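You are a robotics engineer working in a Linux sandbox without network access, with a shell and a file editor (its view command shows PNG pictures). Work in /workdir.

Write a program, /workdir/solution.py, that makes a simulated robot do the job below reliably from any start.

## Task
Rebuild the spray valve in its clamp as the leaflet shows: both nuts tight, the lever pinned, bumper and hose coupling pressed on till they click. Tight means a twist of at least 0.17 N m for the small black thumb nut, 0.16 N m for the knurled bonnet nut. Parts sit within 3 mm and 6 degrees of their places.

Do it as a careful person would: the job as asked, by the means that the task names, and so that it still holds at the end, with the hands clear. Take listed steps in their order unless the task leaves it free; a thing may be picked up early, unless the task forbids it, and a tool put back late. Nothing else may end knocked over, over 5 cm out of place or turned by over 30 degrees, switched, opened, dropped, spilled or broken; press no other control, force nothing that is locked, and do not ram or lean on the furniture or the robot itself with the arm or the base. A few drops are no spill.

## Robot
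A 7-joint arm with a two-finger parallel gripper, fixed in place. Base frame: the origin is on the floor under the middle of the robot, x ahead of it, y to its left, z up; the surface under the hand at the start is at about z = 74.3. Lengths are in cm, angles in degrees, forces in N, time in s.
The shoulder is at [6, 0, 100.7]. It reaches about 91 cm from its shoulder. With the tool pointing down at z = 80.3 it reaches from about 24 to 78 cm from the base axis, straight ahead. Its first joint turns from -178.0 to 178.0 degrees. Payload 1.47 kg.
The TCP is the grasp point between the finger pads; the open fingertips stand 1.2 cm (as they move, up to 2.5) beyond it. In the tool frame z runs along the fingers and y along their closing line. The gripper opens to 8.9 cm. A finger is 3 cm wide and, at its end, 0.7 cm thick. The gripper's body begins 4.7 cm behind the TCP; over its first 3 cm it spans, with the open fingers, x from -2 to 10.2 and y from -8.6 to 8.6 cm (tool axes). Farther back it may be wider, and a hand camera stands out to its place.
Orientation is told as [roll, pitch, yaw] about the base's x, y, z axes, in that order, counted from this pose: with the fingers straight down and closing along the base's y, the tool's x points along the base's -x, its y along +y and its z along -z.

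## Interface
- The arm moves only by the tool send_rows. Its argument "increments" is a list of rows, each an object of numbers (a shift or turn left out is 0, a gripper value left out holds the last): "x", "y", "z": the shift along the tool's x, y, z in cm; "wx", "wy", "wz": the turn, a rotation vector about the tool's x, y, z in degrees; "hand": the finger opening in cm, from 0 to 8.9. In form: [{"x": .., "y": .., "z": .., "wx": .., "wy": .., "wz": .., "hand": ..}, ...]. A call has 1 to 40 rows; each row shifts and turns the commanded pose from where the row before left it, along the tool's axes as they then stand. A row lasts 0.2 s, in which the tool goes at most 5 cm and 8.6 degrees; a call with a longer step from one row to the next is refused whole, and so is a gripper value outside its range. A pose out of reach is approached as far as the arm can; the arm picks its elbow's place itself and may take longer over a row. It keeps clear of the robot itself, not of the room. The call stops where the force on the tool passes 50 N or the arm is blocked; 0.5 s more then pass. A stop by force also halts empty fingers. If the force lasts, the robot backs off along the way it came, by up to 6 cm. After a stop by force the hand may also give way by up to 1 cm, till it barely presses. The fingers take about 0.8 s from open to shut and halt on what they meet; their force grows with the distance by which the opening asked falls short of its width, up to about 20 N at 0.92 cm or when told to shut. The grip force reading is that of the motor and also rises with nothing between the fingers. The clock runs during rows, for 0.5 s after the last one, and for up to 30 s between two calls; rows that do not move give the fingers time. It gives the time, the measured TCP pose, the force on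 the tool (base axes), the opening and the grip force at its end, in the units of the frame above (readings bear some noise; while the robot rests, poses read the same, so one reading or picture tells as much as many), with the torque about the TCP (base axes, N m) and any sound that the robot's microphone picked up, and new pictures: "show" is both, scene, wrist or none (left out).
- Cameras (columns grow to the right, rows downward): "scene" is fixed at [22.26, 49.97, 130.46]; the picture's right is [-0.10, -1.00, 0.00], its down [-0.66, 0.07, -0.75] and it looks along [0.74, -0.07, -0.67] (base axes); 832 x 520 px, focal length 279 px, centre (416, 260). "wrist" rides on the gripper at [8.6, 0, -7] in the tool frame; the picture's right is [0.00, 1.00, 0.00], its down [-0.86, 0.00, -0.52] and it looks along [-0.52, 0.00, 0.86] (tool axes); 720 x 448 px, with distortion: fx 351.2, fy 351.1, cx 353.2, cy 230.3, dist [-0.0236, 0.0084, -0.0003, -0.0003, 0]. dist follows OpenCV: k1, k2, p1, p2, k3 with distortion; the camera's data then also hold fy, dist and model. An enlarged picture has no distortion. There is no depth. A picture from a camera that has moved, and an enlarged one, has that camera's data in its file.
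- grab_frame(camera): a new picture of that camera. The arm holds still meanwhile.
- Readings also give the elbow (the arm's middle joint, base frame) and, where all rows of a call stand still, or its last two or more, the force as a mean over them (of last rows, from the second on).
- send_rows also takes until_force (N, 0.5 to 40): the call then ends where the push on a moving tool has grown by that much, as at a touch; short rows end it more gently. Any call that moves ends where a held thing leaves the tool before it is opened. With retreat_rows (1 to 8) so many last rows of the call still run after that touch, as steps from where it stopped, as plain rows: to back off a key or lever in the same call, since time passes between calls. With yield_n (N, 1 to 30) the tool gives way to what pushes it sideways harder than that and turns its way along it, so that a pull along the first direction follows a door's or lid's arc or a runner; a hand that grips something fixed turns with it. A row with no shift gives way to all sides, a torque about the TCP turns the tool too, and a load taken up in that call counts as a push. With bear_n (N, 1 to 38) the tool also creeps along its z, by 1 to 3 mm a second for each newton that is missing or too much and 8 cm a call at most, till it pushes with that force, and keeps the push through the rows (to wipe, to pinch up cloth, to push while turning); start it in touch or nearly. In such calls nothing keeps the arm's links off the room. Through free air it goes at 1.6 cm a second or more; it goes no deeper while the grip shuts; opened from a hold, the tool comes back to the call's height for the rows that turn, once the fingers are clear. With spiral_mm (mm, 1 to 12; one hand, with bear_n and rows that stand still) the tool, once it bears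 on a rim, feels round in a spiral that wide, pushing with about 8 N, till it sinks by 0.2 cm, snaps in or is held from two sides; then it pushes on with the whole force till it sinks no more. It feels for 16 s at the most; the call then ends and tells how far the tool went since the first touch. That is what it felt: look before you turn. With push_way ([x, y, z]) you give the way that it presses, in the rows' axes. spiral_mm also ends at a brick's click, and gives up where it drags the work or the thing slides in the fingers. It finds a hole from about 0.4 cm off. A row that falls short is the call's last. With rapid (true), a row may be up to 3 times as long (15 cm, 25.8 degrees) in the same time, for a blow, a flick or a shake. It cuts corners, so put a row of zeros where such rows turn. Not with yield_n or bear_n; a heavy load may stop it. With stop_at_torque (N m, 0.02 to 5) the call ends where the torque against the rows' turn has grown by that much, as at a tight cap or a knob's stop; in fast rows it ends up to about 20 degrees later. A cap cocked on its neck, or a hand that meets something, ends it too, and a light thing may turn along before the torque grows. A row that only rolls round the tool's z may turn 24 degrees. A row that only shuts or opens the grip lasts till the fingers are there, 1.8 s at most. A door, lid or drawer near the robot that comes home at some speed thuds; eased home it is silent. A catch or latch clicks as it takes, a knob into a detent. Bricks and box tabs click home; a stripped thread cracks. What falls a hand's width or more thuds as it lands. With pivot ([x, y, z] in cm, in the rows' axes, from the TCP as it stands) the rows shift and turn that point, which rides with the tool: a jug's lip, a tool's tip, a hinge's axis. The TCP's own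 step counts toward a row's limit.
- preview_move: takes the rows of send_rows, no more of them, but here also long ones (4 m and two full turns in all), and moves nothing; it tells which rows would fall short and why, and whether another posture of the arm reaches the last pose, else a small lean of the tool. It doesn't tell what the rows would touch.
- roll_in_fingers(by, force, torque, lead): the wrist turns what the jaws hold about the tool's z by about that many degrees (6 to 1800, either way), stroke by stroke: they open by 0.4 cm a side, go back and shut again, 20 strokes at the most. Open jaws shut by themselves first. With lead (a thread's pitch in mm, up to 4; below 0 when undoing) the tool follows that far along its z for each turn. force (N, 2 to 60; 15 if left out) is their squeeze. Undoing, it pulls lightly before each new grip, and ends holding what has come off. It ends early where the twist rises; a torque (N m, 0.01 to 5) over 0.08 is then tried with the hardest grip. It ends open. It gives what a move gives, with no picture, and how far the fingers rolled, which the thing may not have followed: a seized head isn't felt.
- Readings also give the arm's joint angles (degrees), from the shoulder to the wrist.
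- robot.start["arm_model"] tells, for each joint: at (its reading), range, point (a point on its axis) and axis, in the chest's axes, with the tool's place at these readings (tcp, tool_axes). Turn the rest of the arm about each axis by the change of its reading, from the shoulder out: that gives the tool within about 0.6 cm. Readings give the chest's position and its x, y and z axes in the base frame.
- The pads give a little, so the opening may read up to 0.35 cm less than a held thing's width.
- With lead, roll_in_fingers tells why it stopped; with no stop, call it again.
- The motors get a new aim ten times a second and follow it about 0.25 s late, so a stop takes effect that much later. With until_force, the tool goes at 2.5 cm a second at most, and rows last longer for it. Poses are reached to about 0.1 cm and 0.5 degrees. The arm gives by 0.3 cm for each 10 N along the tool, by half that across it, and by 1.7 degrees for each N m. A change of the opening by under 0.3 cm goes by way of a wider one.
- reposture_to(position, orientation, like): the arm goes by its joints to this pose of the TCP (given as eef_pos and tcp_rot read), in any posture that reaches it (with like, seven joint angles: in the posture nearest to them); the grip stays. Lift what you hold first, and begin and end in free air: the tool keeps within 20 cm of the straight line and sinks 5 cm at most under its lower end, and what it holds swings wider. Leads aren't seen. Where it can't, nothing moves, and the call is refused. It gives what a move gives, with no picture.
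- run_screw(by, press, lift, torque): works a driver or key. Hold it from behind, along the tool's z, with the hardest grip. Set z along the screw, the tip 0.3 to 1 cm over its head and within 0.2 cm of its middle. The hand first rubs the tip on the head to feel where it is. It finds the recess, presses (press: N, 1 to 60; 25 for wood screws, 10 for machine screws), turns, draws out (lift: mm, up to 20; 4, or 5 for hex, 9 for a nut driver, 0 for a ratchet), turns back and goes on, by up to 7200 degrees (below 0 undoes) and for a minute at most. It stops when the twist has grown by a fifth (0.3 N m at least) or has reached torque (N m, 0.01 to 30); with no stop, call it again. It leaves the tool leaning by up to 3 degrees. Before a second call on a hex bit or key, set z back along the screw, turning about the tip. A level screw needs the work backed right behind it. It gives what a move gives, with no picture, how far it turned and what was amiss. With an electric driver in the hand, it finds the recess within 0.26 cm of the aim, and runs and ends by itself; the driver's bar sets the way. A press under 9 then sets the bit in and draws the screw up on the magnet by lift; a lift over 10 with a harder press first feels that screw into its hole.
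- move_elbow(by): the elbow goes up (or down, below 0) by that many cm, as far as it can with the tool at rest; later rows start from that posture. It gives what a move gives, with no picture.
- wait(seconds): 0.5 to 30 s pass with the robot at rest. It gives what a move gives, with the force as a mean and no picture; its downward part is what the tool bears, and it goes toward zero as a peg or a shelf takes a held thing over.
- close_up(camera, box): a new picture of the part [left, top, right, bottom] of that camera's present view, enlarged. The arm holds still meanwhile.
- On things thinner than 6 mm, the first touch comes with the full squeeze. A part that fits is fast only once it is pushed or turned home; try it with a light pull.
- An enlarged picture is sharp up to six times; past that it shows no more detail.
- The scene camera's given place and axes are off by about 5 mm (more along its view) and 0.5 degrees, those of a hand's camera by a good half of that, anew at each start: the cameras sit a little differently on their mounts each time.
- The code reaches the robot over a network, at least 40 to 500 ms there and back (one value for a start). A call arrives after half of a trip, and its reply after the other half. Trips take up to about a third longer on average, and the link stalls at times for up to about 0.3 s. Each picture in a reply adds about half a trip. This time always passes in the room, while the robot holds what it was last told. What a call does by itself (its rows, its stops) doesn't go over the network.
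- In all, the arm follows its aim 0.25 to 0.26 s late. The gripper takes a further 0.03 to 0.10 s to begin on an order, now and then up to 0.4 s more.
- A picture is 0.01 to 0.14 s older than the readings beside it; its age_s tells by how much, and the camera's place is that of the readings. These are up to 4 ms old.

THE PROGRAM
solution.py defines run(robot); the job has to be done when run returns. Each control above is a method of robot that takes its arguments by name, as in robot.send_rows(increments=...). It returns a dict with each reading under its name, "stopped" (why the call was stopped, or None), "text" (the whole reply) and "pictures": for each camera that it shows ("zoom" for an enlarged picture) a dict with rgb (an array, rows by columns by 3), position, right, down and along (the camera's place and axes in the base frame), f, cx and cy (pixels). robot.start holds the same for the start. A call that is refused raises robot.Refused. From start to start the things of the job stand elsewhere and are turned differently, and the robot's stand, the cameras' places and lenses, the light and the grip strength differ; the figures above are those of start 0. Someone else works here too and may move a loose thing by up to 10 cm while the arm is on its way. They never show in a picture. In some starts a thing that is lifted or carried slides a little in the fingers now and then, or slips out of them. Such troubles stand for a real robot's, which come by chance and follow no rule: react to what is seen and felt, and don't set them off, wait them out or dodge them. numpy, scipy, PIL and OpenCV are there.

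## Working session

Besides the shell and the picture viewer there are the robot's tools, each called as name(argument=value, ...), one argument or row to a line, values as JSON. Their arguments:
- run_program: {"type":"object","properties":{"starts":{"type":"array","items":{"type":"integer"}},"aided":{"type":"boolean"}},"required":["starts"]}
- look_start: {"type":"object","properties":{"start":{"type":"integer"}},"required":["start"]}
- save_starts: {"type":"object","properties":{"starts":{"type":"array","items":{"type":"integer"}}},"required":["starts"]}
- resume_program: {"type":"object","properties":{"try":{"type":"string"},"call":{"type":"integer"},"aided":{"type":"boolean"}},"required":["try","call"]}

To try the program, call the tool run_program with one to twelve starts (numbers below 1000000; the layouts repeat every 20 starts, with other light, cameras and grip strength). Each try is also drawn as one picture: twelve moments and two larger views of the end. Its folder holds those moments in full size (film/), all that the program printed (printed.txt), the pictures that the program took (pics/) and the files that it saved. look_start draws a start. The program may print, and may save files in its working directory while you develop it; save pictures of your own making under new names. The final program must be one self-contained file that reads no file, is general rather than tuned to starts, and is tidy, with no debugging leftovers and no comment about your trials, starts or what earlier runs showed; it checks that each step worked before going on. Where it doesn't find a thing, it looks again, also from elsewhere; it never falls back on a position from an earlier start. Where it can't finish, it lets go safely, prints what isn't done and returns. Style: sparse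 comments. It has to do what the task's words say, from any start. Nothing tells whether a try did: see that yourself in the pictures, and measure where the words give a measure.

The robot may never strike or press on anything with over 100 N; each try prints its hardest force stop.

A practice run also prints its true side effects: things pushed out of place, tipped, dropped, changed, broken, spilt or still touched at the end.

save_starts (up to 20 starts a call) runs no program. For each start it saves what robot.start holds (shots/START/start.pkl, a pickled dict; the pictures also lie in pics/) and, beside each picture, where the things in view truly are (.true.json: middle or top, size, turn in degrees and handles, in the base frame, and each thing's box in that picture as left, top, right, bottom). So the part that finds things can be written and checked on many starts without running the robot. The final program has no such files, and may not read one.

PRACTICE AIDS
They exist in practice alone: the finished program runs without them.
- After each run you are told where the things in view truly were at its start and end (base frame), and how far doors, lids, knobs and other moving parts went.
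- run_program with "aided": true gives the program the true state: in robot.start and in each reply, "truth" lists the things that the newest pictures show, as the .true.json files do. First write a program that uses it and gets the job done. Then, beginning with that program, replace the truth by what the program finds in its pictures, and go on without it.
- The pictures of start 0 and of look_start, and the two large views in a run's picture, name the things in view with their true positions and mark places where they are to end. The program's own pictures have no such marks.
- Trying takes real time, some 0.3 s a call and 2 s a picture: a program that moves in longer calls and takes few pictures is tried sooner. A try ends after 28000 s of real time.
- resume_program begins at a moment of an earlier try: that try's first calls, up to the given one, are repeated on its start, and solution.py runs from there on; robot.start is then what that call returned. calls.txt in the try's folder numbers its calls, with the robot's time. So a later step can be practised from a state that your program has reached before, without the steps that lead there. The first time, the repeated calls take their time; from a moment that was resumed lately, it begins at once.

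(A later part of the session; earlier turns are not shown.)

View /workdir/pics/m.png

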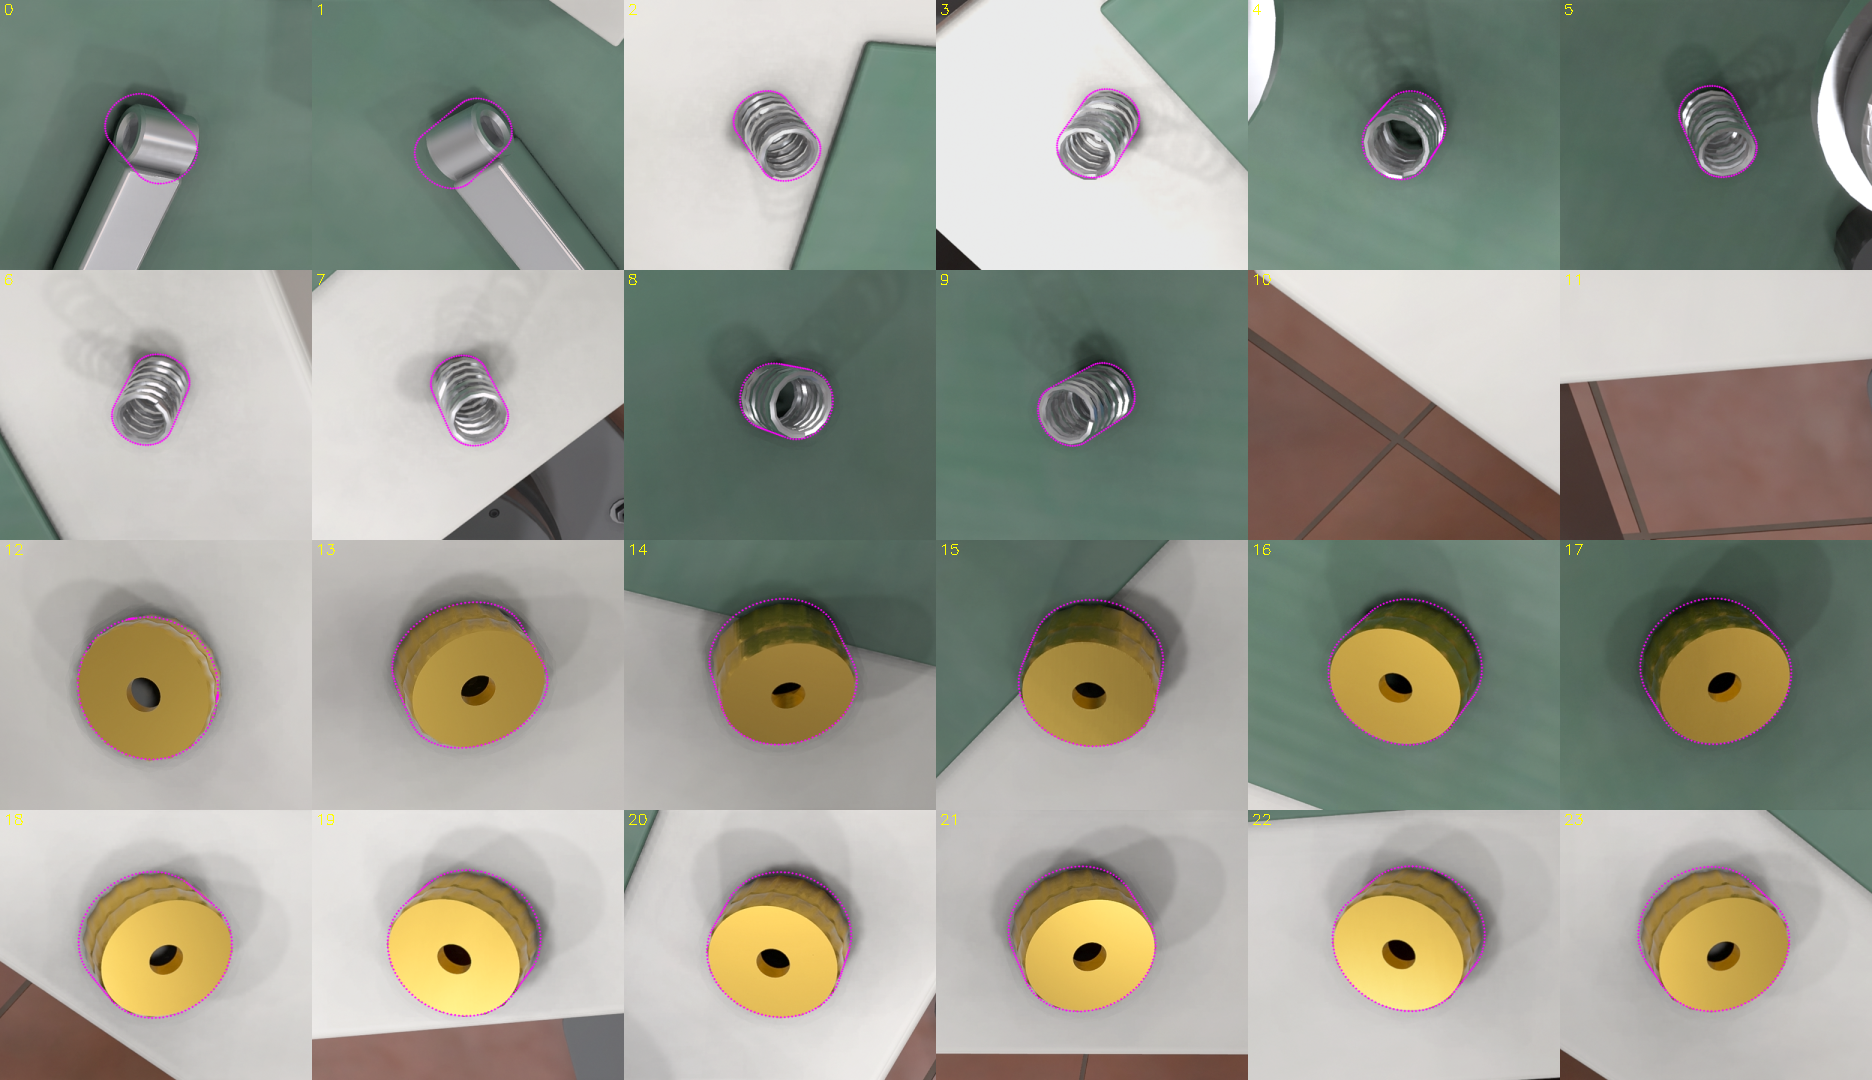

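```bash
cd /workdir; ls; ls dev runs | head -80; cat dev/p0_head.py dev/p1_vision.py
```

```text
dev
pics
runs
shots
solution.py
start0
dev:
ba1.py
base0.py
c1.py
c2.py
d1.py
d2.py
dbg.py
e1.py
e2.py
e3.py
e4.py
e5.py
e6.py
e7.py
g1.py
lib.py
m1.py
m2.py
m3.py
m4.py
m5.py
m6.py
m7.py
m8.py
m9.py
meas.py
mk.sh
mont.py
p0_head.py
p1_vision.py
p2_arm.py
p3_model.py
p4_parts.py
p5_bench.py
t1.py
t2.py
t3.py
view.py
x1.npy
x6.npy

runs:
002_start1
003_start1
004_start6
005_start6
006_start6
007_start6
008_start6
009_start6
010_start6
011_start1
012_start0
012_start13
013_start0
013_start1
013_start10
013_start11
013_start2
013_start3
013_start4
013_start5
013_start6
013_start7
013_start8
013_start9
014_start12
014_start13
014_start14
014_start15
014_start16
014_start17
014_start18
014_start19
015_start12
015_start13
015_start15
015_start6
015_start8
"""Rebuilds the spray valve in its clamp. Lengths in cm, angles in degrees, forces in N."""
from copy import copy
from dataclasses import dataclass, field

import cv2
import numpy as np
from scipy.optimize import least_squares
from scipy.spatial import cKDTree
from scipy.spatial.transform import Rotation

X, Y, Z = np.eye(3)
DOWN = np.diag([-1.0, 1.0, -1.0])
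CAMERA_AT = np.array([8.626, 0.0, -7.0])
CAMERA_AXES = np.array([[0.0, -0.8561, -0.5168], [1.0, 0.0, 0.0], [0.0, -0.5168, 0.8561]])
WRIST_SIZE = np.array([720, 448])


class Trouble(Exception):
    """A step went wrong in a way that another attempt may mend."""


class GiveUp(Exception):
    """The job cannot be finished."""


# ---------------------------------------------------------------- geometry

def norm(v):
    return float(np.linalg.norm(v))


def unit(v):
    v = np.asarray(v, float)
    return v / (np.linalg.norm(v, axis=-1, keepdims=True) + 1e-12)


def flat(v):
    return np.array([v[0], v[1], 0.0])


def turn(vector):
    return cv2.Rodrigues(np.radians(np.asarray(vector, float)))[0]


def turn_of(R):
    return np.degrees(cv2.Rodrigues(R)[0][:, 0])


def angle(a, b):
    return float(np.degrees(np.arccos(np.clip(unit(a) @ unit(b), -1, 1))))


def swing(a, b):
    """The shortest rotation that takes direction a to direction b."""
    axis = np.cross(a, b)
    if norm(axis) < 1e-9:
        axis = np.cross(a, [0.6, 0.8, 0.1])
    return turn(unit(axis) * angle(a, b))


def heading(v):
    return float(np.degrees(np.arctan2(v[1], v[0])))


class Pose:
    def __init__(self, p=(0, 0, 0), R=None):
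        self.p = np.array(p, float)
        self.R = np.eye(3) if R is None else np.array(R, float)

    def __matmul__(self, other):
        return Pose(self(other.p), self.R @ other.R)

    def __call__(self, points):
        return np.asarray(points, float) @ self.R.T + self.p

    def __add__(self, shift):
        return Pose(self.p + shift, self.R)

    def inv(self):
        return Pose(-self.R.T @ self.p, self.R.T)

    def nudged(self, d):
        """Shifted by d[:3] and turned by d[3:], both in the pose's own axes."""
        return self @ Pose(d[:3], turn(d[3:6]))

    @property
    def axis(self):
        return self.R[:, 2]


def along(p, axis):
    return Pose(p, swing(Z, unit(axis)))


class Mesh:
    """A closed surface of quads, stored as a grid that wraps round both ways."""

    def __init__(self, grid):
        self.grid = np.asarray(grid, float)
        n, m = self.grid.shape[:2]
        index = np.arange(n * m).reshape(n, m)
        right, below = np.roll(index, -1, 1), np.roll(index, -1, 0)
        self.points = self.grid.reshape(-1, 3)
        self.quads = np.stack([index, right, np.roll(right, -1, 0), below], -1).reshape(-1, 4)
        corners = self.points[self.quads]
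        self.middles = corners.mean(1)
        self.normals = np.cross(corners[:, 2] - corners[:, 0], corners[:, 3] - corners[:, 1])
        edges = np.concatenate([np.stack([index, right, index, np.roll(index, 1, 0)], -1),
                                np.stack([index, below, index, np.roll(index, 1, 1)], -1)])
        self.edges = edges.reshape(-1, 4)

    def moved(self, pose):
        return Mesh(pose(self.grid))

    def rim(self, eye, spacing):
        """Points and directions on the edges between faces turned to and from the eye."""
        seen = ((eye - self.middles) * self.normals).sum(1) > 0
        edges = self.edges[seen[self.edges[:, 2]] != seen[self.edges[:, 3]]]
        a, d = self.points[edges[:, 0]], self.points[edges[:, 1]] - self.points[edges[:, 0]]
        counts = np.ceil(np.linalg.norm(d, axis=1) / spacing - 1e-6).astype(int)
        k = np.repeat(np.arange(len(a)), counts)
        share = (np.arange(len(k)) - np.repeat(np.cumsum(counts) - counts, counts) + 0.5) / counts[k]
        return a[k] + share[:, None] * d[k], unit(d[k])


def lathe(profile, sides=36):
    """A body of revolution about z from its closed (radius, height) outline."""
    r, z = np.array(profile, float).T[:, :, None]
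    a = np.linspace(0, 2 * np.pi, sides, endpoint=False)
    return Mesh(np.stack([r * np.cos(a), r * np.sin(a), z + 0 * a], -1))


def tube(inner, outer, low, high, bevel=0.0, inner_bevel=0.0):
    outside = [(outer, low), (outer, high)]
    inside = [(inner, high), (inner, low)]
    if bevel:
        outside = [(outer - bevel, low), (outer, low + bevel), (outer, high - bevel), (outer - bevel, high)]
    if inner_bevel:
        b = inner_bevel
        inside = [(inner + b, high), (inner, high - b), (inner, low + b), (inner + b, low)]
    return lathe(outside + inside)


def loft(sections):
    """A bar along z from its rectangular sections (x0, x1, y0, y1, z)."""
    rings = [np.array([(x0, y0, z), (x1, y0, z), (x1, y1, z), (x0, y1, z)], float)
             for x0, x1, y0, y1, z in sections]
    return Mesh([rings[0] * 0 + rings[0].mean(0)] + rings + [rings[-1] * 0 + rings[-1].mean(0)])


def box(x0, x1, y0, y1, z0, z1):
    return loft([(x0, x1, y0, y1, z0), (x0, x1, y0, y1, z1)])


def cloud(meshes, spacing=0.35):
    """Points strewn evenly over the meshes."""
    points = []
    for mesh in meshes:
        for a, b, c, d in mesh.points[mesh.quads]:
            s = np.linspace(0, 1, int(max(norm(b - a), norm(c - d)) / spacing) + 2)[:, None, None]
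            t = np.linspace(0, 1, int(max(norm(d - a), norm(c - b)) / spacing) + 2)[None, :, None]
            points.append(((a + s * (b - a)) * (1 - t) + (d + s * (c - d)) * t).reshape(-1, 3))
    points = np.concatenate(points)
    return points[np.unique(np.round(points / spacing), axis=0, return_index=True)[1]]


def fingertip(opening):
    """How far the fingertips stand beyond the TCP."""
    return float(np.sqrt(5.5 ** 2 - (opening / 2 - 0.9) ** 2) - 3.0)


def hand_meshes(opening):
    tip, meshes = fingertip(opening), []
    for side in (-1, 1):
        def section(half, inner, outer, z):
            return (-half, half, *sorted((side * (opening / 2 + inner), side * (opening / 2 + outer))), z)
        meshes.append(loft([section(1.75, 0.3, 1.95, tip - 4.6), section(1.75, 0.3, 1.95, tip - 3.3),
                            section(1.3, 0.3, 1.4, tip - 3.2), section(1.3, 0.3, 1.3, tip - 1.9)]))
        meshes.append(loft([section(1.55, 0, 0.75, tip - 4.0), section(1.55, 0, 0.75, tip - 0.35),
                            section(1.25, 0, 0.72, tip)]))
    return meshes


# ---------------------------------------------------------------- pictures

class View:
    """A picture with the camera that took it."""

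    def __init__(self, picture, camera, tool=None, opening=None, balance=1.0, distance=28.0):
        self.rgb = picture["rgb"].astype(np.float32) * np.float32(balance)
        self.camera, self.tool, self.opening = camera, tool, opening
        self.f = picture["f"]
        self.density = self.f / distance
        self.centre = np.array([picture["cx"], picture["cy"]]) - 0.5
        self.size = np.array(self.rgb.shape[1::-1])
        self.cache = {}

    def project(self, points):
        q = (np.asarray(points) - self.camera.p) @ self.camera.R
        return self.centre + self.f * q[..., :2] / np.maximum(q[..., 2:], 0.5)

    def ray(self, pixels):
        q = (np.asarray(pixels, float) - self.centre) / self.f
        return np.concatenate([q, np.ones(q.shape[:-1] + (1,))], -1) @ self.camera.R.T

    def on_level(self, pixels, z):
        d = self.ray(pixels)
        return self.camera.p + d * ((z - self.camera.p[2]) / np.minimum(d[..., 2:], -1e-3))

    def scale(self, point):
        """Pixels to the cm at this point."""
        return self.f / max(float((point - self.camera.p) @ self.camera.axis), 0.5)

    def inside(self, pixels, border=0):
        return ((pixels >= border) & (pixels <= self.size - 1 - border)).all(-1)

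    def mask(self, meshes, pose=Pose()):
        mask = np.zeros(self.size[::-1], np.uint8)
        for mesh in meshes:
            points = pose(mesh.points)
            ahead = (points - self.camera.p) @ self.camera.axis > 0.5
            seen = ((pose.inv()(self.camera.p) - mesh.middles) * mesh.normals).sum(1) > 0
            pixels = np.round(np.clip(self.project(points), -8000, 8000) * 8).astype(np.int32)
            for quad in pixels[mesh.quads[seen & ahead[mesh.quads].all(1)]]:
                cv2.fillConvexPoly(mask, quad, 1, shift=3)
        return mask

    def window(self, image, point, half):
        """The geometry of a square cut-out round the point, and that cut-out of the image."""
        cut, side = copy(self), 2 * int(half * self.scale(point)) + 1
        corner = np.round(self.project(point)) - side // 2
        cut.centre, cut.size = self.centre - corner, np.array([side, side])
        return cut, cv2.warpAffine(image, np.c_[np.eye(2), -corner], (side, side), flags=cv2.INTER_NEAREST)

    def hand_mask(self):
        if "hand" not in self.cache:
            meshes = [] if self.tool is None else hand_meshes(self.opening)
            self.cache["hand"] = self.mask(meshes, self.tool)
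        return self.cache["hand"]

    def hidden(self, blockers):
        if self.cache.get("blockers") is not blockers:
            self.cache.update(blockers=blockers, hidden=self.hand_mask() | self.mask(blockers))
        return self.cache["hidden"]

    def recoloured(self, gain):
        self.rgb, self.cache = self.rgb * np.float32(gain), {}
        return self

    def disc(self, width):
        size = max(3, int(width * self.density) // 2 * 2 + 1)
        return cv2.getStructuringElement(cv2.MORPH_ELLIPSE, (size, size))

    def colour(self, name):
        """A map that is high where the picture has this colour or texture."""
        if name not in self.cache:
            r, g, b = cv2.split(cv2.GaussianBlur(self.rgb, (0, 0), 0.8))
            total = r + g + b + 25
            self.cache[name] = {
                "red": lambda: (r - 1.25 * np.maximum(g, b)) / total,
                "blue": lambda: (b - np.maximum(g, r)) / total,
                "brass": lambda: (np.minimum(r, g) - b) / total,
                "green": lambda: (g - (0.75 * r + 0.25 * b)) / total,
                "black": lambda: 0.3 * np.log(100 / (g + 12)) - 3 * np.maximum(
                    (np.ptp([r, g, b], axis=0) - 4) / total - 0.02, 0),
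                "steel": lambda: np.dstack([0.25 * np.log(total), 2 * (g - r) / total, 2 * (g - b) / total]),
                "dotted": self.dotted,
                "coil": lambda: self.coil(total),
                "wire": lambda: self.wire(total),
            }[name]()
        return self.cache[name]

    def dotted(self):
        grey = cv2.GaussianBlur(self.rgb.mean(2), (0, 0), max(0.5, 0.03 * self.density))
        ground = cv2.morphologyEx(grey, cv2.MORPH_CLOSE, self.disc(0.4))
        depth = (ground - grey) / (ground + 10) * (ground > 110)
        return cv2.dilate(depth, self.disc(0.55))

    def coil(self, total):
        dx, dy = (cv2.Sobel(np.log(total), -1, *order) / 8 for order in ((1, 0), (0, 1)))
        xx, xy, yy = (cv2.GaussianBlur(m, (0, 0), 0.22 * self.density) for m in (dx * dx, dx * dy, dy * dy))
        return np.sqrt(np.maximum((xx + yy) / 2 - np.hypot((xx - yy) / 2, xy), 0))

    def wire(self, total):
        slope = np.hypot(*(cv2.Sobel(np.log(total), -1, *order) / 8 for order in ((1, 0), (0, 1))))
        slope = cv2.morphologyEx(slope, cv2.MORPH_CLOSE, self.disc(0.3))
        return 0.12 * np.log(cv2.morphologyEx(slope, cv2.MORPH_OPEN, self.disc(0.5)) + 0.01)


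def sample(image, pixels):
    pixels = np.asarray(pixels, np.float32)
    grid = pixels.reshape(-1, pixels.shape[-2], 2)
    values = cv2.remap(image, grid[..., 0], grid[..., 1], cv2.INTER_LINEAR, borderMode=cv2.BORDER_REPLICATE)
    return values.reshape(pixels.shape[:-1] + image.shape[2:])


def grow(mask, pixels):
    size = 2 * int(round(pixels)) + 1
    return cv2.dilate(mask.astype(np.uint8), np.ones((size, size), np.uint8))


def outline(view, meshes, pose, hidden):
    """Model points on the visible outline, with outward normals in the picture."""
    eye = pose.inv()(view.camera.p)
    rims = [mesh.rim(eye, 0.1) for mesh in meshes]
    points, ways = (np.concatenate(part) for part in zip(*rims))
    pixels = view.project(pose(points))
    normals = unit((view.project(pose(points + 0.01 * ways)) - pixels) @ [[0, 1], [-1, 0]])
    if not len(points):
        return points, normals
    mask = view.mask(meshes, pose)
    side = 1.0 * sample(mask, pixels - 2 * normals) - sample(mask, pixels + 2 * normals)
    keep = (abs(side) > 0.8) & view.inside(pixels, 3) & (sample(hidden, pixels) == 0)
    return points[keep], (normals * np.sign(side)[:, None])[keep]


def find_edges(image, pixels, normals, reach):
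    """Offset along each normal to the best edge within reach, and that edge's strength."""
    steps = np.arange(-int(reach) - 3, int(reach) + 4, dtype=float)
    profile = sample(image, pixels[:, None] + steps[None, :, None] * normals[:, None])
    fall = (profile[:, :-4] + profile[:, 1:-3] - profile[:, 3:-1] - profile[:, 4:]) / 2
    if fall.ndim == 3:
        fall = np.linalg.norm(fall, axis=2)
    steps = steps[2:-2]
    best = (fall * np.exp(-0.5 * (steps / reach) ** 2))[:, 1:-1].argmax(1) + 1
    a, b, c = (fall[np.arange(len(best)), best + k] for k in (-1, 0, 1))
    offset = steps[best] + np.clip(0.5 * (a - c) / np.minimum(a - 2 * b + c, -1e-6), -1, 1)
    return offset, np.where(b >= np.maximum(a, c), b, 0)


def dot_offsets(view, rings, pose):
    """Like outline and find_edges, for small dots that lie on rings (radius, height)."""
    if "dots" not in view.cache:
        view.cache["dots"] = dark_spots(view, pose.p, 0.075)
    spots, (radii, heights) = view.cache["dots"], np.array(rings).T
    eye, rays = pose.inv()(view.camera.p), view.ray(spots) @ pose.R
    hits = (eye + rays * (heights[0] - eye[2]) / rays[:, 2:]) * [1, 1, 0]
    gaps = abs(np.linalg.norm(hits, axis=1)[:, None] - radii)
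    near = gaps.min(1) < 0.3
    points = (unit(hits) * radii[gaps.argmin(1), None] + heights[0] * Z)[near]
    pixels = view.project(pose(points))
    normals = unit((view.project(pose(points + 0.01 * np.cross(Z, points))) - pixels) @ [[0, 1], [-1, 0]])
    offset = ((spots[near] - pixels) * normals).sum(1)
    return tuple(np.repeat(a, 3, 0) for a in (points, normals, offset, np.ones(len(points))))


@dataclass
class Fit:
    pose: Pose
    quality: float
    length: float
    spread: np.ndarray = field(default_factory=lambda: np.full(6, 9.0))


def fit_outline(views, looks, pose, slack, reach=0.3, blockers=(), prior=None):
    """Moves a model, within the slack (cm and degrees, its own axes), onto its edges in the views.

    looks lists (colour, meshes, meshes that may hide them); blockers are fixed things in the way.
    """
    slack = np.maximum(np.array(slack, float), 1e-4)
    prior = prior or pose
    hidden = [grow(view.hidden(blockers), 0.04 * view.scale(pose.p) + 1) for view in views]
    steps = np.diag([0.01] * 3 + [0.1] * 3)
    fit = Fit(pose, 0.0, 0.0)
    for span in [s for s in (0.8, 0.55, 0.4, 0.3, 0.22, 0.15, 0.1, 0.06, 0.05) if s <= reach]:
        rows, offsets, strengths = [], [], []
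        for view, covered in zip(views, hidden):
            scale = view.scale(pose.p)
            for colour, meshes, others in looks:
                cover = covered | grow(view.mask(others, pose), 2) if others else covered
                if colour == "dots":
                    points, normals, offset, strength = dot_offsets(view, meshes, pose)
                else:
                    points, normals = outline(view, meshes, pose, cover)
                if len(points) < 4:
                    continue
                pixels = view.project(pose(points))
                if colour != "dots":
                    offset, strength = find_edges(view.colour(colour), pixels, normals, max(span * scale, 2.5))
                rows.append(np.stack([((view.project(pose.nudged(d)(points)) - pixels) * normals).sum(1) / d.sum()
                                      for d in steps], 1) / scale)
                offsets.append(offset / scale)
                strengths.append(strength)
        if not rows:
            return Fit(pose, 0.0, 0.0)
        J, offset, strength = np.concatenate(rows), np.concatenate(offsets), np.concatenate(strengths)
        trust = np.clip((strength - 0.02) / 0.06, 0, 1)
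        gap = pose.inv() @ prior
        pull, change = np.r_[gap.p, turn_of(gap.R)], np.zeros(6)
        noise = 0.03 + 0.15 * span
        for width in (span, span / 2, span / 3, span / 4):
            weight = trust / (1 + ((offset - J @ change) / max(width, 0.015)) ** 2) ** 2 / noise ** 2
            H = (J.T * weight) @ J + np.diag(slack ** -2)
            change = np.linalg.solve(H, (J.T * weight) @ offset + pull / slack ** 2)
        pose = pose.nudged(change)
        good = (abs(offset - J @ change) < 0.025 + 0.7 / scale) & (trust > 0.3)
        fit = Fit(pose, float(good.mean()), 0.1 * float(good.sum()), np.sqrt(np.diag(np.linalg.inv(H))))
    return fit


def blobs(mask, smallest=4):
    """Pixel coordinates of each connected patch."""
    count, labels, stats, _ = cv2.connectedComponentsWithStats(mask.astype(np.uint8))
    for k in range(1, count):
        x, y, w, h, area = stats[k]
        if area >= smallest:
            yield np.argwhere(labels[y:y + h, x:x + w] == k)[:, ::-1] + [x, y]


def dark_spots(view, near, radius):
    """Centres of round dark spots of about this radius."""
    size = radius * view.scale(near)
    red = cv2.GaussianBlur(view.rgb[..., 0], (0, 0), max(0.5, size / 8))
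    disc = cv2.getStructuringElement(cv2.MORPH_ELLIPSE, (2 * int(1.5 * size + 1) + 1,) * 2)
    ground = cv2.morphologyEx(red, cv2.MORPH_CLOSE, disc)
    depth = (ground - red) / (ground + 10)
    spots = []
    for pixels in blobs(depth > 0.33, max(4, 0.9 * size ** 2)):
        spread = np.sqrt(np.maximum(np.linalg.eigvalsh(np.cov(pixels.T)), 1e-3)) * 2
        if 0.75 < spread[1] / size < 1.45 and len(pixels) > 0.93 * np.pi * spread.prod():
            spots.append(np.average(pixels, 0, np.minimum(depth[pixels[:, 1], pixels[:, 0]] - 0.3, 0.15)))
    return np.array(spots).reshape(-1, 2)
```

```bash
cd /workdir; cat dev/p2_arm.py dev/p3_model.py
```

```text
# ---------------------------------------------------------------- the arm

MOUNT = Pose(CAMERA_AT, Rotation.from_matrix(CAMERA_AXES).as_matrix())
OPEN = 8.9
CARRY = 15.5
HAND_CORNERS = np.array([(x, side * y, z) for side in (-1, 1) for x, y, z in (
    (1.5, 5.2, 2.5), (-1.5, 5.2, 2.5), (2, 8.6, -5), (-2, 8.6, -5), (10.8, 4.6, -6), (10.8, 4.6, -10), (-5.7, 1.8, -7),
    (5, 5, -25), (-5, 5, -25))])
WRIST_LENGTH, WRIST_OFFSET, ARM_LENGTH = 24.7, 7.6, 63.5


def attitude(yaw, tilt=(0, 0, 0)):
    return turn(tilt) @ turn(Z * yaw) @ DOWN


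def yaw_and_tilt(R):
    tilt = swing(-Z, R[:, 2])
    return heading(-tilt.T @ R[:, 0]), turn_of(tilt)


def rows_through(start, poses, step, turn_step=8.0):
    rows = []
    for end in poses:
        shift, spin = end.p - start.p, turn_of(start.R.T @ end.R)
        count = int(max(norm(shift) / step, norm(spin) / turn_step)) + 1
        R = start.R
        for _ in range(count):
            rows.append(dict(zip(("x", "y", "z", "wx", "wy", "wz"), (np.r_[R.T @ shift, spin] / count).tolist())))
            R = R @ turn(spin / count)
        start = end
    return rows


def stated_camera(picture):
    axes = np.array([picture["right"], picture["down"], picture["along"]]).T
    return Pose(picture["position"], Rotation.from_matrix(axes).as_matrix())


class Arm:
    """Moves and pictures, all in the frame in which the wrist camera's places are told."""

    def __init__(self, robot):
        self.robot = robot
        start = robot.start
        self.shoulder = np.array(start["chest position"]) + start["arm_model"]["point"][0]
        self.level = 74.3
        self.mount_error = np.zeros(6)
        self.balance = 1.0
        self.offsets = []
        self.heard = ""
        self.note(start)

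    def note(self, reply):
        self.reading = Pose(reply["eef_pos"], Rotation.from_euler("xyz", reply["tcp_rot"], True).as_matrix() @ DOWN)
        self.pose = self.reading + self.offset()
        self.opening, self.joints = reply["grip_width"], reply["joint angles"]
        self.force, self.stopped, self.text = np.array(reply["contact_force"]), reply["stopped"], reply["text"]
        self.heard += str(reply.get("sound", ""))

    def offset(self):
        return np.median(self.offsets, 0) if self.offsets else np.zeros(3)

    def call(self, name, **arguments):
        try:
            reply = getattr(self.robot, name)(**arguments)
        except self.robot.Refused as refusal:
            raise Trouble(f"{name} was refused: {refusal}")
        if "eef_pos" in reply:
            self.note(reply)
        return reply

    def flange(self, pose):
        return pose.p - WRIST_LENGTH * pose.axis - self.shoulder

    def twist(self, pose):
        """The hand's turn against the arm; the last joint's dead zone lies round 0."""
        return (yaw_and_tilt(pose.R)[0] - heading(self.flange(pose))) % 360

    def stretch(self, pose):
        out = self.flange(pose)
        ahead = out @ pose.axis
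        return float(np.hypot(ahead, norm(out - ahead * pose.axis) - WRIST_OFFSET))

    def wrist_bend(self, pose):
        out = self.flange(pose)
        wrist = out - WRIST_OFFSET * unit(out - (out @ pose.axis) * pose.axis)
        drop = 13 + np.degrees(np.arccos(min(1.0, (norm(wrist) ** 2 + 346) / (70.2 * norm(wrist)))))
        return angle(turn(unit(np.cross(Z, wrist)) * drop) @ wrist, pose.axis)

    def strain(self, pose):
        """Zero for an easy pose, over one for a pose that the arm may not reach."""
        return max(0.0, (self.stretch(pose) - ARM_LENGTH) / 2.5 + 1, (abs(self.twist(pose) - 180) - 115) / 35,
                   (30 - norm(flat(self.flange(pose)))) / 8, (40 - self.wrist_bend(pose)) / 18)

    def pulled_in(self, pose):
        return pose + -unit(flat(self.flange(pose))) * max(0.0, self.stretch(pose) - ARM_LENGTH) * 1.1

    def send(self, rows, **options):
        for first in range(0, len(rows), 40):
            self.call("send_rows", increments=rows[first:first + 40], **options)
            if self.stopped:
                break

    def move(self, *poses, step=4.5, hand=None, rest=1, **options):
        """Goes straight through the poses; tells whether nothing stopped it."""
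        rows = rows_through(self.pose, poses, step) + [{} for _ in range(rest)]
        if hand is not None:
            rows[0]["hand"] = float(np.clip(hand, 0, OPEN))
        self.send(rows, **options)
        return not self.stopped

    def grip(self, opening):
        self.send([{"hand": float(np.clip(opening, 0, OPEN))}, {}])

    def raised(self, pose):
        return pose + Z * max(0.0, self.level + CARRY - pose.p[2])

    def travel(self, goal, hand=None):
        """Goes over everything on the bench and comes down on the goal."""
        ends = []
        for pose in (self.raised(self.pose), self.raised(goal)):
            out, (_, tilt) = pose.p - self.shoulder, yaw_and_tilt(pose.R)
            yaw = self.twist(pose) + heading(self.flange(pose))
            ends.append(np.r_[norm(flat(out)), heading(out), pose.p[2], yaw, tilt])
        ends[0][3] += 360 * round((180 - self.joints[6] - self.twist(self.pose)) / 360)
        change = abs(ends[1] - ends[0])
        count = int(max(np.hypot(change[0], change[2]) + change[1], (change[3] + norm(change[4:])) / 1.9) / 4) + 1
        way = []
        for radius, bearing, z, yaw, *tilt in np.linspace(*ends, count + 1):
            p = flat(self.shoulder) + turn(Z * bearing) @ [radius, 0, z]
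            way.append(self.pulled_in(Pose(p, attitude(yaw, tilt))))
        self.move(*way, goal, hand=hand, rest=2)
        if not self.stopped and not self.at(goal) and self.at(goal, 4, 12):
            self.move(goal, rest=2)
        if not self.at(goal):
            raise Trouble(f"the arm did not get there ({self.stopped})")

    def at(self, goal, shift=0.6, spin=2.5):
        return norm(self.pose.p - goal.p) < shift and norm(turn_of(self.pose.R.T @ goal.R)) < spin

    def camera_pose(self, target, eye, slack):
        """The handiest tool pose with the camera at eye and the target within slack degrees of its axis."""
        poses = []
        for yaw in range(0, 360, 20):
            R = attitude(yaw)
            spin = turn_of(swing(R @ MOUNT.axis, target - eye))
            R = turn(unit(spin) * max(0.0, norm(spin) - slack)) @ R
            poses.append(Pose(eye - R @ MOUNT.p, R))
        return min(poses, key=self.effort)

    def effort(self, pose):
        return (12 * self.strain(pose) ** 2 + angle(pose.axis, -Z) / 8
                + abs(self.twist(pose) - self.twist(self.pose)) / 60)

    def picture(self, target=None, half=3.0):
        """The wrist camera's whole view, or the part of it within about half cm of the target."""
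        middle, size, q = WRIST_SIZE / 2, WRIST_SIZE * 1.0, 28 * Z
        if target is not None:
            q = (self.pose @ MOUNT.nudged(self.mount_error)).inv()(target)
            size = WRIST_SIZE * float(np.clip(2 * half * 351 / max(q[2], 1) / WRIST_SIZE[1], 1 / 6, 1))
            middle = np.clip([353, 230] + 351 * q[:2] / max(q[2], 1), size / 2, WRIST_SIZE - size / 2)
        corners = np.clip(np.r_[middle - size / 2, middle + size / 2], 0, np.tile(WRIST_SIZE, 2))
        picture = self.call("close_up", camera="wrist", box=corners.tolist())["pictures"]["zoom"]
        stated = stated_camera(picture)
        self.offsets.append(stated.p - self.reading(MOUNT.p))
        self.pose = stated @ MOUNT.inv()
        return View(picture, stated.nudged(self.mount_error), self.pose, self.opening, self.balance, max(q[2], 5))

    def look(self, target, eye, half=None, slack=20):
        self.travel(self.pulled_in(self.camera_pose(target, eye, slack)), hand=OPEN)
        return self.picture() if half is None else self.picture(target, half)


# ---------------------------------------------------------------- the valve

# Valve frame: origin on the mat under the head's axis, x along the tube, z up.
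BOSS_TOP, RING_TOP, TUBE_HEIGHT, PIN_HEIGHT = 7.35, 6.6, 4.42, 8.87
BORE_X, FORK_X, NIPPLE_X = 10.0, 5.4, 20.36
HOLES = [(0.565 * x, 0.565 * y, BOSS_TOP) for x in (-1, 1) for y in (-1, 1)]
MARKS = np.array(HOLES + [(BORE_X, 0, RING_TOP), (NIPPLE_X, 0, TUBE_HEIGHT)])
ON_TUBE = along([0, 0, TUBE_HEIGHT], X)
RING = [lathe([(0.925, -0.6), (0.925, -0.05), (0.87, 0), (0.76, 0), (0.64, -0.12), (0.64, -0.6)])]
NIPPLE = [lathe([(0, -1.2), (0.63, -1.2), (0.63, -0.15), (0.5, 0), (0, 0)])]
HANDLE = [tube(0, 0.79, -8.6, -1.2, 0.06)]
VALVE = [
    lathe([(0, 2.9), (1.5, 2.9), (1.6, 4.6), (2.65, 6.0), (2.65, 6.5), (2.2, 6.5), (2.2, 6.85), (1.38, 6.85),
           (1.38, BOSS_TOP), (0.3, BOSS_TOP), (0.3, 9.2), (0, 9.2)], 18),
    tube(0, 1.2, 0, 11.8).moved(ON_TUBE),
    tube(0, 0.79, 11.8, NIPPLE_X).moved(ON_TUBE),
    lathe([(0, 4), (1.3, 4), (1.3, 6), (0.93, 6), (0.93, RING_TOP), (0, RING_TOP)], 18).moved(Pose(BORE_X * X)),
    box(4.47, 6.2, -1.04, 1.04, 5, PIN_HEIGHT),
    tube(0, 0.8, -1.04, 1.04).moved(along([FORK_X, 0, PIN_HEIGHT], Y)),
    tube(0, 0.65, 1.04, 2.05).moved(along([FORK_X, 0, PIN_HEIGHT], Y)),
    box(1.2, 11.2, -3.3, 3.3, 0, 0.6),
    box(3.5, 9.0, -1.7, 1.7, 0.6, 5.0),
]
VALVE_POINTS = cloud(VALVE)
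MAT_THICKNESS = 0.3
BENCH_COLOUR = np.array([185.0, 182.0, 178.0])


def white_gain(colours):
    """The gain that gives the brightest of these colours the bench's usual white."""
    colours = colours.reshape(-1, 3)
    grey = colours.mean(1)
    return BENCH_COLOUR / (np.median(colours[grey >= np.percentile(grey, 75)], 0) + 1)


def green_patches(view, level):
    """Bench points of each large green patch, the one with most blue and red things in it first."""
    view = copy(view).recoloured(white_gain(view.rgb))
    green = cv2.morphologyEx((view.colour("green") > 0.045).astype(np.uint8), cv2.MORPH_OPEN, np.ones((3, 3)))
    bright = (view.colour("blue") > 0.15) | (view.colour("red") > 0.25)
    patches = []
    for pixels in blobs(green, 250):
        hull = np.zeros_like(green)
        cv2.fillConvexPoly(hull, cv2.convexHull(pixels.astype(np.int32)), 1)
        patches.append((float(bright[hull > 0].mean()), view.on_level(pixels, level)))
    return sorted(patches, key=lambda patch: -patch[0])


def spot_valve(view, level):
    """The valve's pose from the row of its three brass parts, or None."""
    spots = [(pixels.mean(0), len(pixels)) for pixels in blobs(grow(view.colour("brass") > 0.16, 1), 25)]
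    best = (2.0, None)
    for boss_pixel, area in spots:
        boss = view.on_level(boss_pixel, level + BOSS_TOP)
        if not 2.0 < area / view.scale(boss) ** 2 < 12:
            continue
        for ring_pixel, _ in spots:
            ring = view.on_level(ring_pixel, level + RING_TOP - 0.1)
            pose = Pose(boss - BOSS_TOP * Z, turn(Z * heading(ring - boss)))
            tip = pose([NIPPLE_X - 0.6, 0, TUBE_HEIGHT])
            miss = min(norm(view.on_level(pixel, tip[2]) - tip) for pixel, _ in spots)
            best = min(best, (abs(norm(flat(ring - boss)) - BORE_X) + miss / 2, pose), key=lambda option: option[0])
    return best[1]


def sight_marks(view, valve, reach):
    """The valve's marks that this view shows, as (index, pixel)."""
    marks, found = valve(MARKS), []
    expected, scale = view.project(marks), view.scale(marks[0])
    spots = dark_spots(view, marks[0], 0.18)
    for shift in (spots[:, None] - expected[None, :4]).reshape(-1, 2):
        gaps = np.linalg.norm(spots[:, None] - expected[None, :4] - shift, axis=2)
        hits = [(k, spots[gaps[:, k].argmin()]) for k in range(4) if gaps[:, k].min() < 0.12 * scale]
        if norm(shift) < 2 * reach * scale and len(hits) > max(2, len(found)):
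            found = hits
    for k, meshes, others, axis, length in ((4, RING, [], Z, 5.0), (5, NIPPLE, HANDLE, valve.R[:, 0], 2.2)):
        if view.inside(expected[k], view.scale(marks[k])):
            fit = fit_outline([view], [("brass", meshes, others)], along(marks[k], axis), [reach] * 3 + [0] * 3, reach)
            if fit.quality > 0.6 and fit.length > length:
                found.append((k, view.project(fit.pose.p)))
    return found


def adjust(sights, valve):
    """The valve's pose and the camera's mounting error that explain all sights, and the misses left."""
    def misses(x):
        marks = Pose(x[:3], turn(Z * x[3]))(MARKS)
        seen = np.array([stated.nudged(x[4:]).inv()(marks[k]) for stated, k, _ in sights])
        return seen[:, :2] - seen[:, 2:] * np.array([slope for _, _, slope in sights])

    start = np.r_[valve.p, heading(valve.R[:, 0]), np.zeros(6)]
    slack = np.array([2, 2, 0.5, 5, 0.4, 0.4, 0.5, 0.3, 0.3, 0.3])
    x = least_squares(lambda x: np.r_[misses(x).ravel() / 0.02, (x - start) / slack], start, loss="soft_l1").x
    return Pose(x[:3], turn(Z * x[3])), x[4:], np.linalg.norm(misses(x), axis=1)
```

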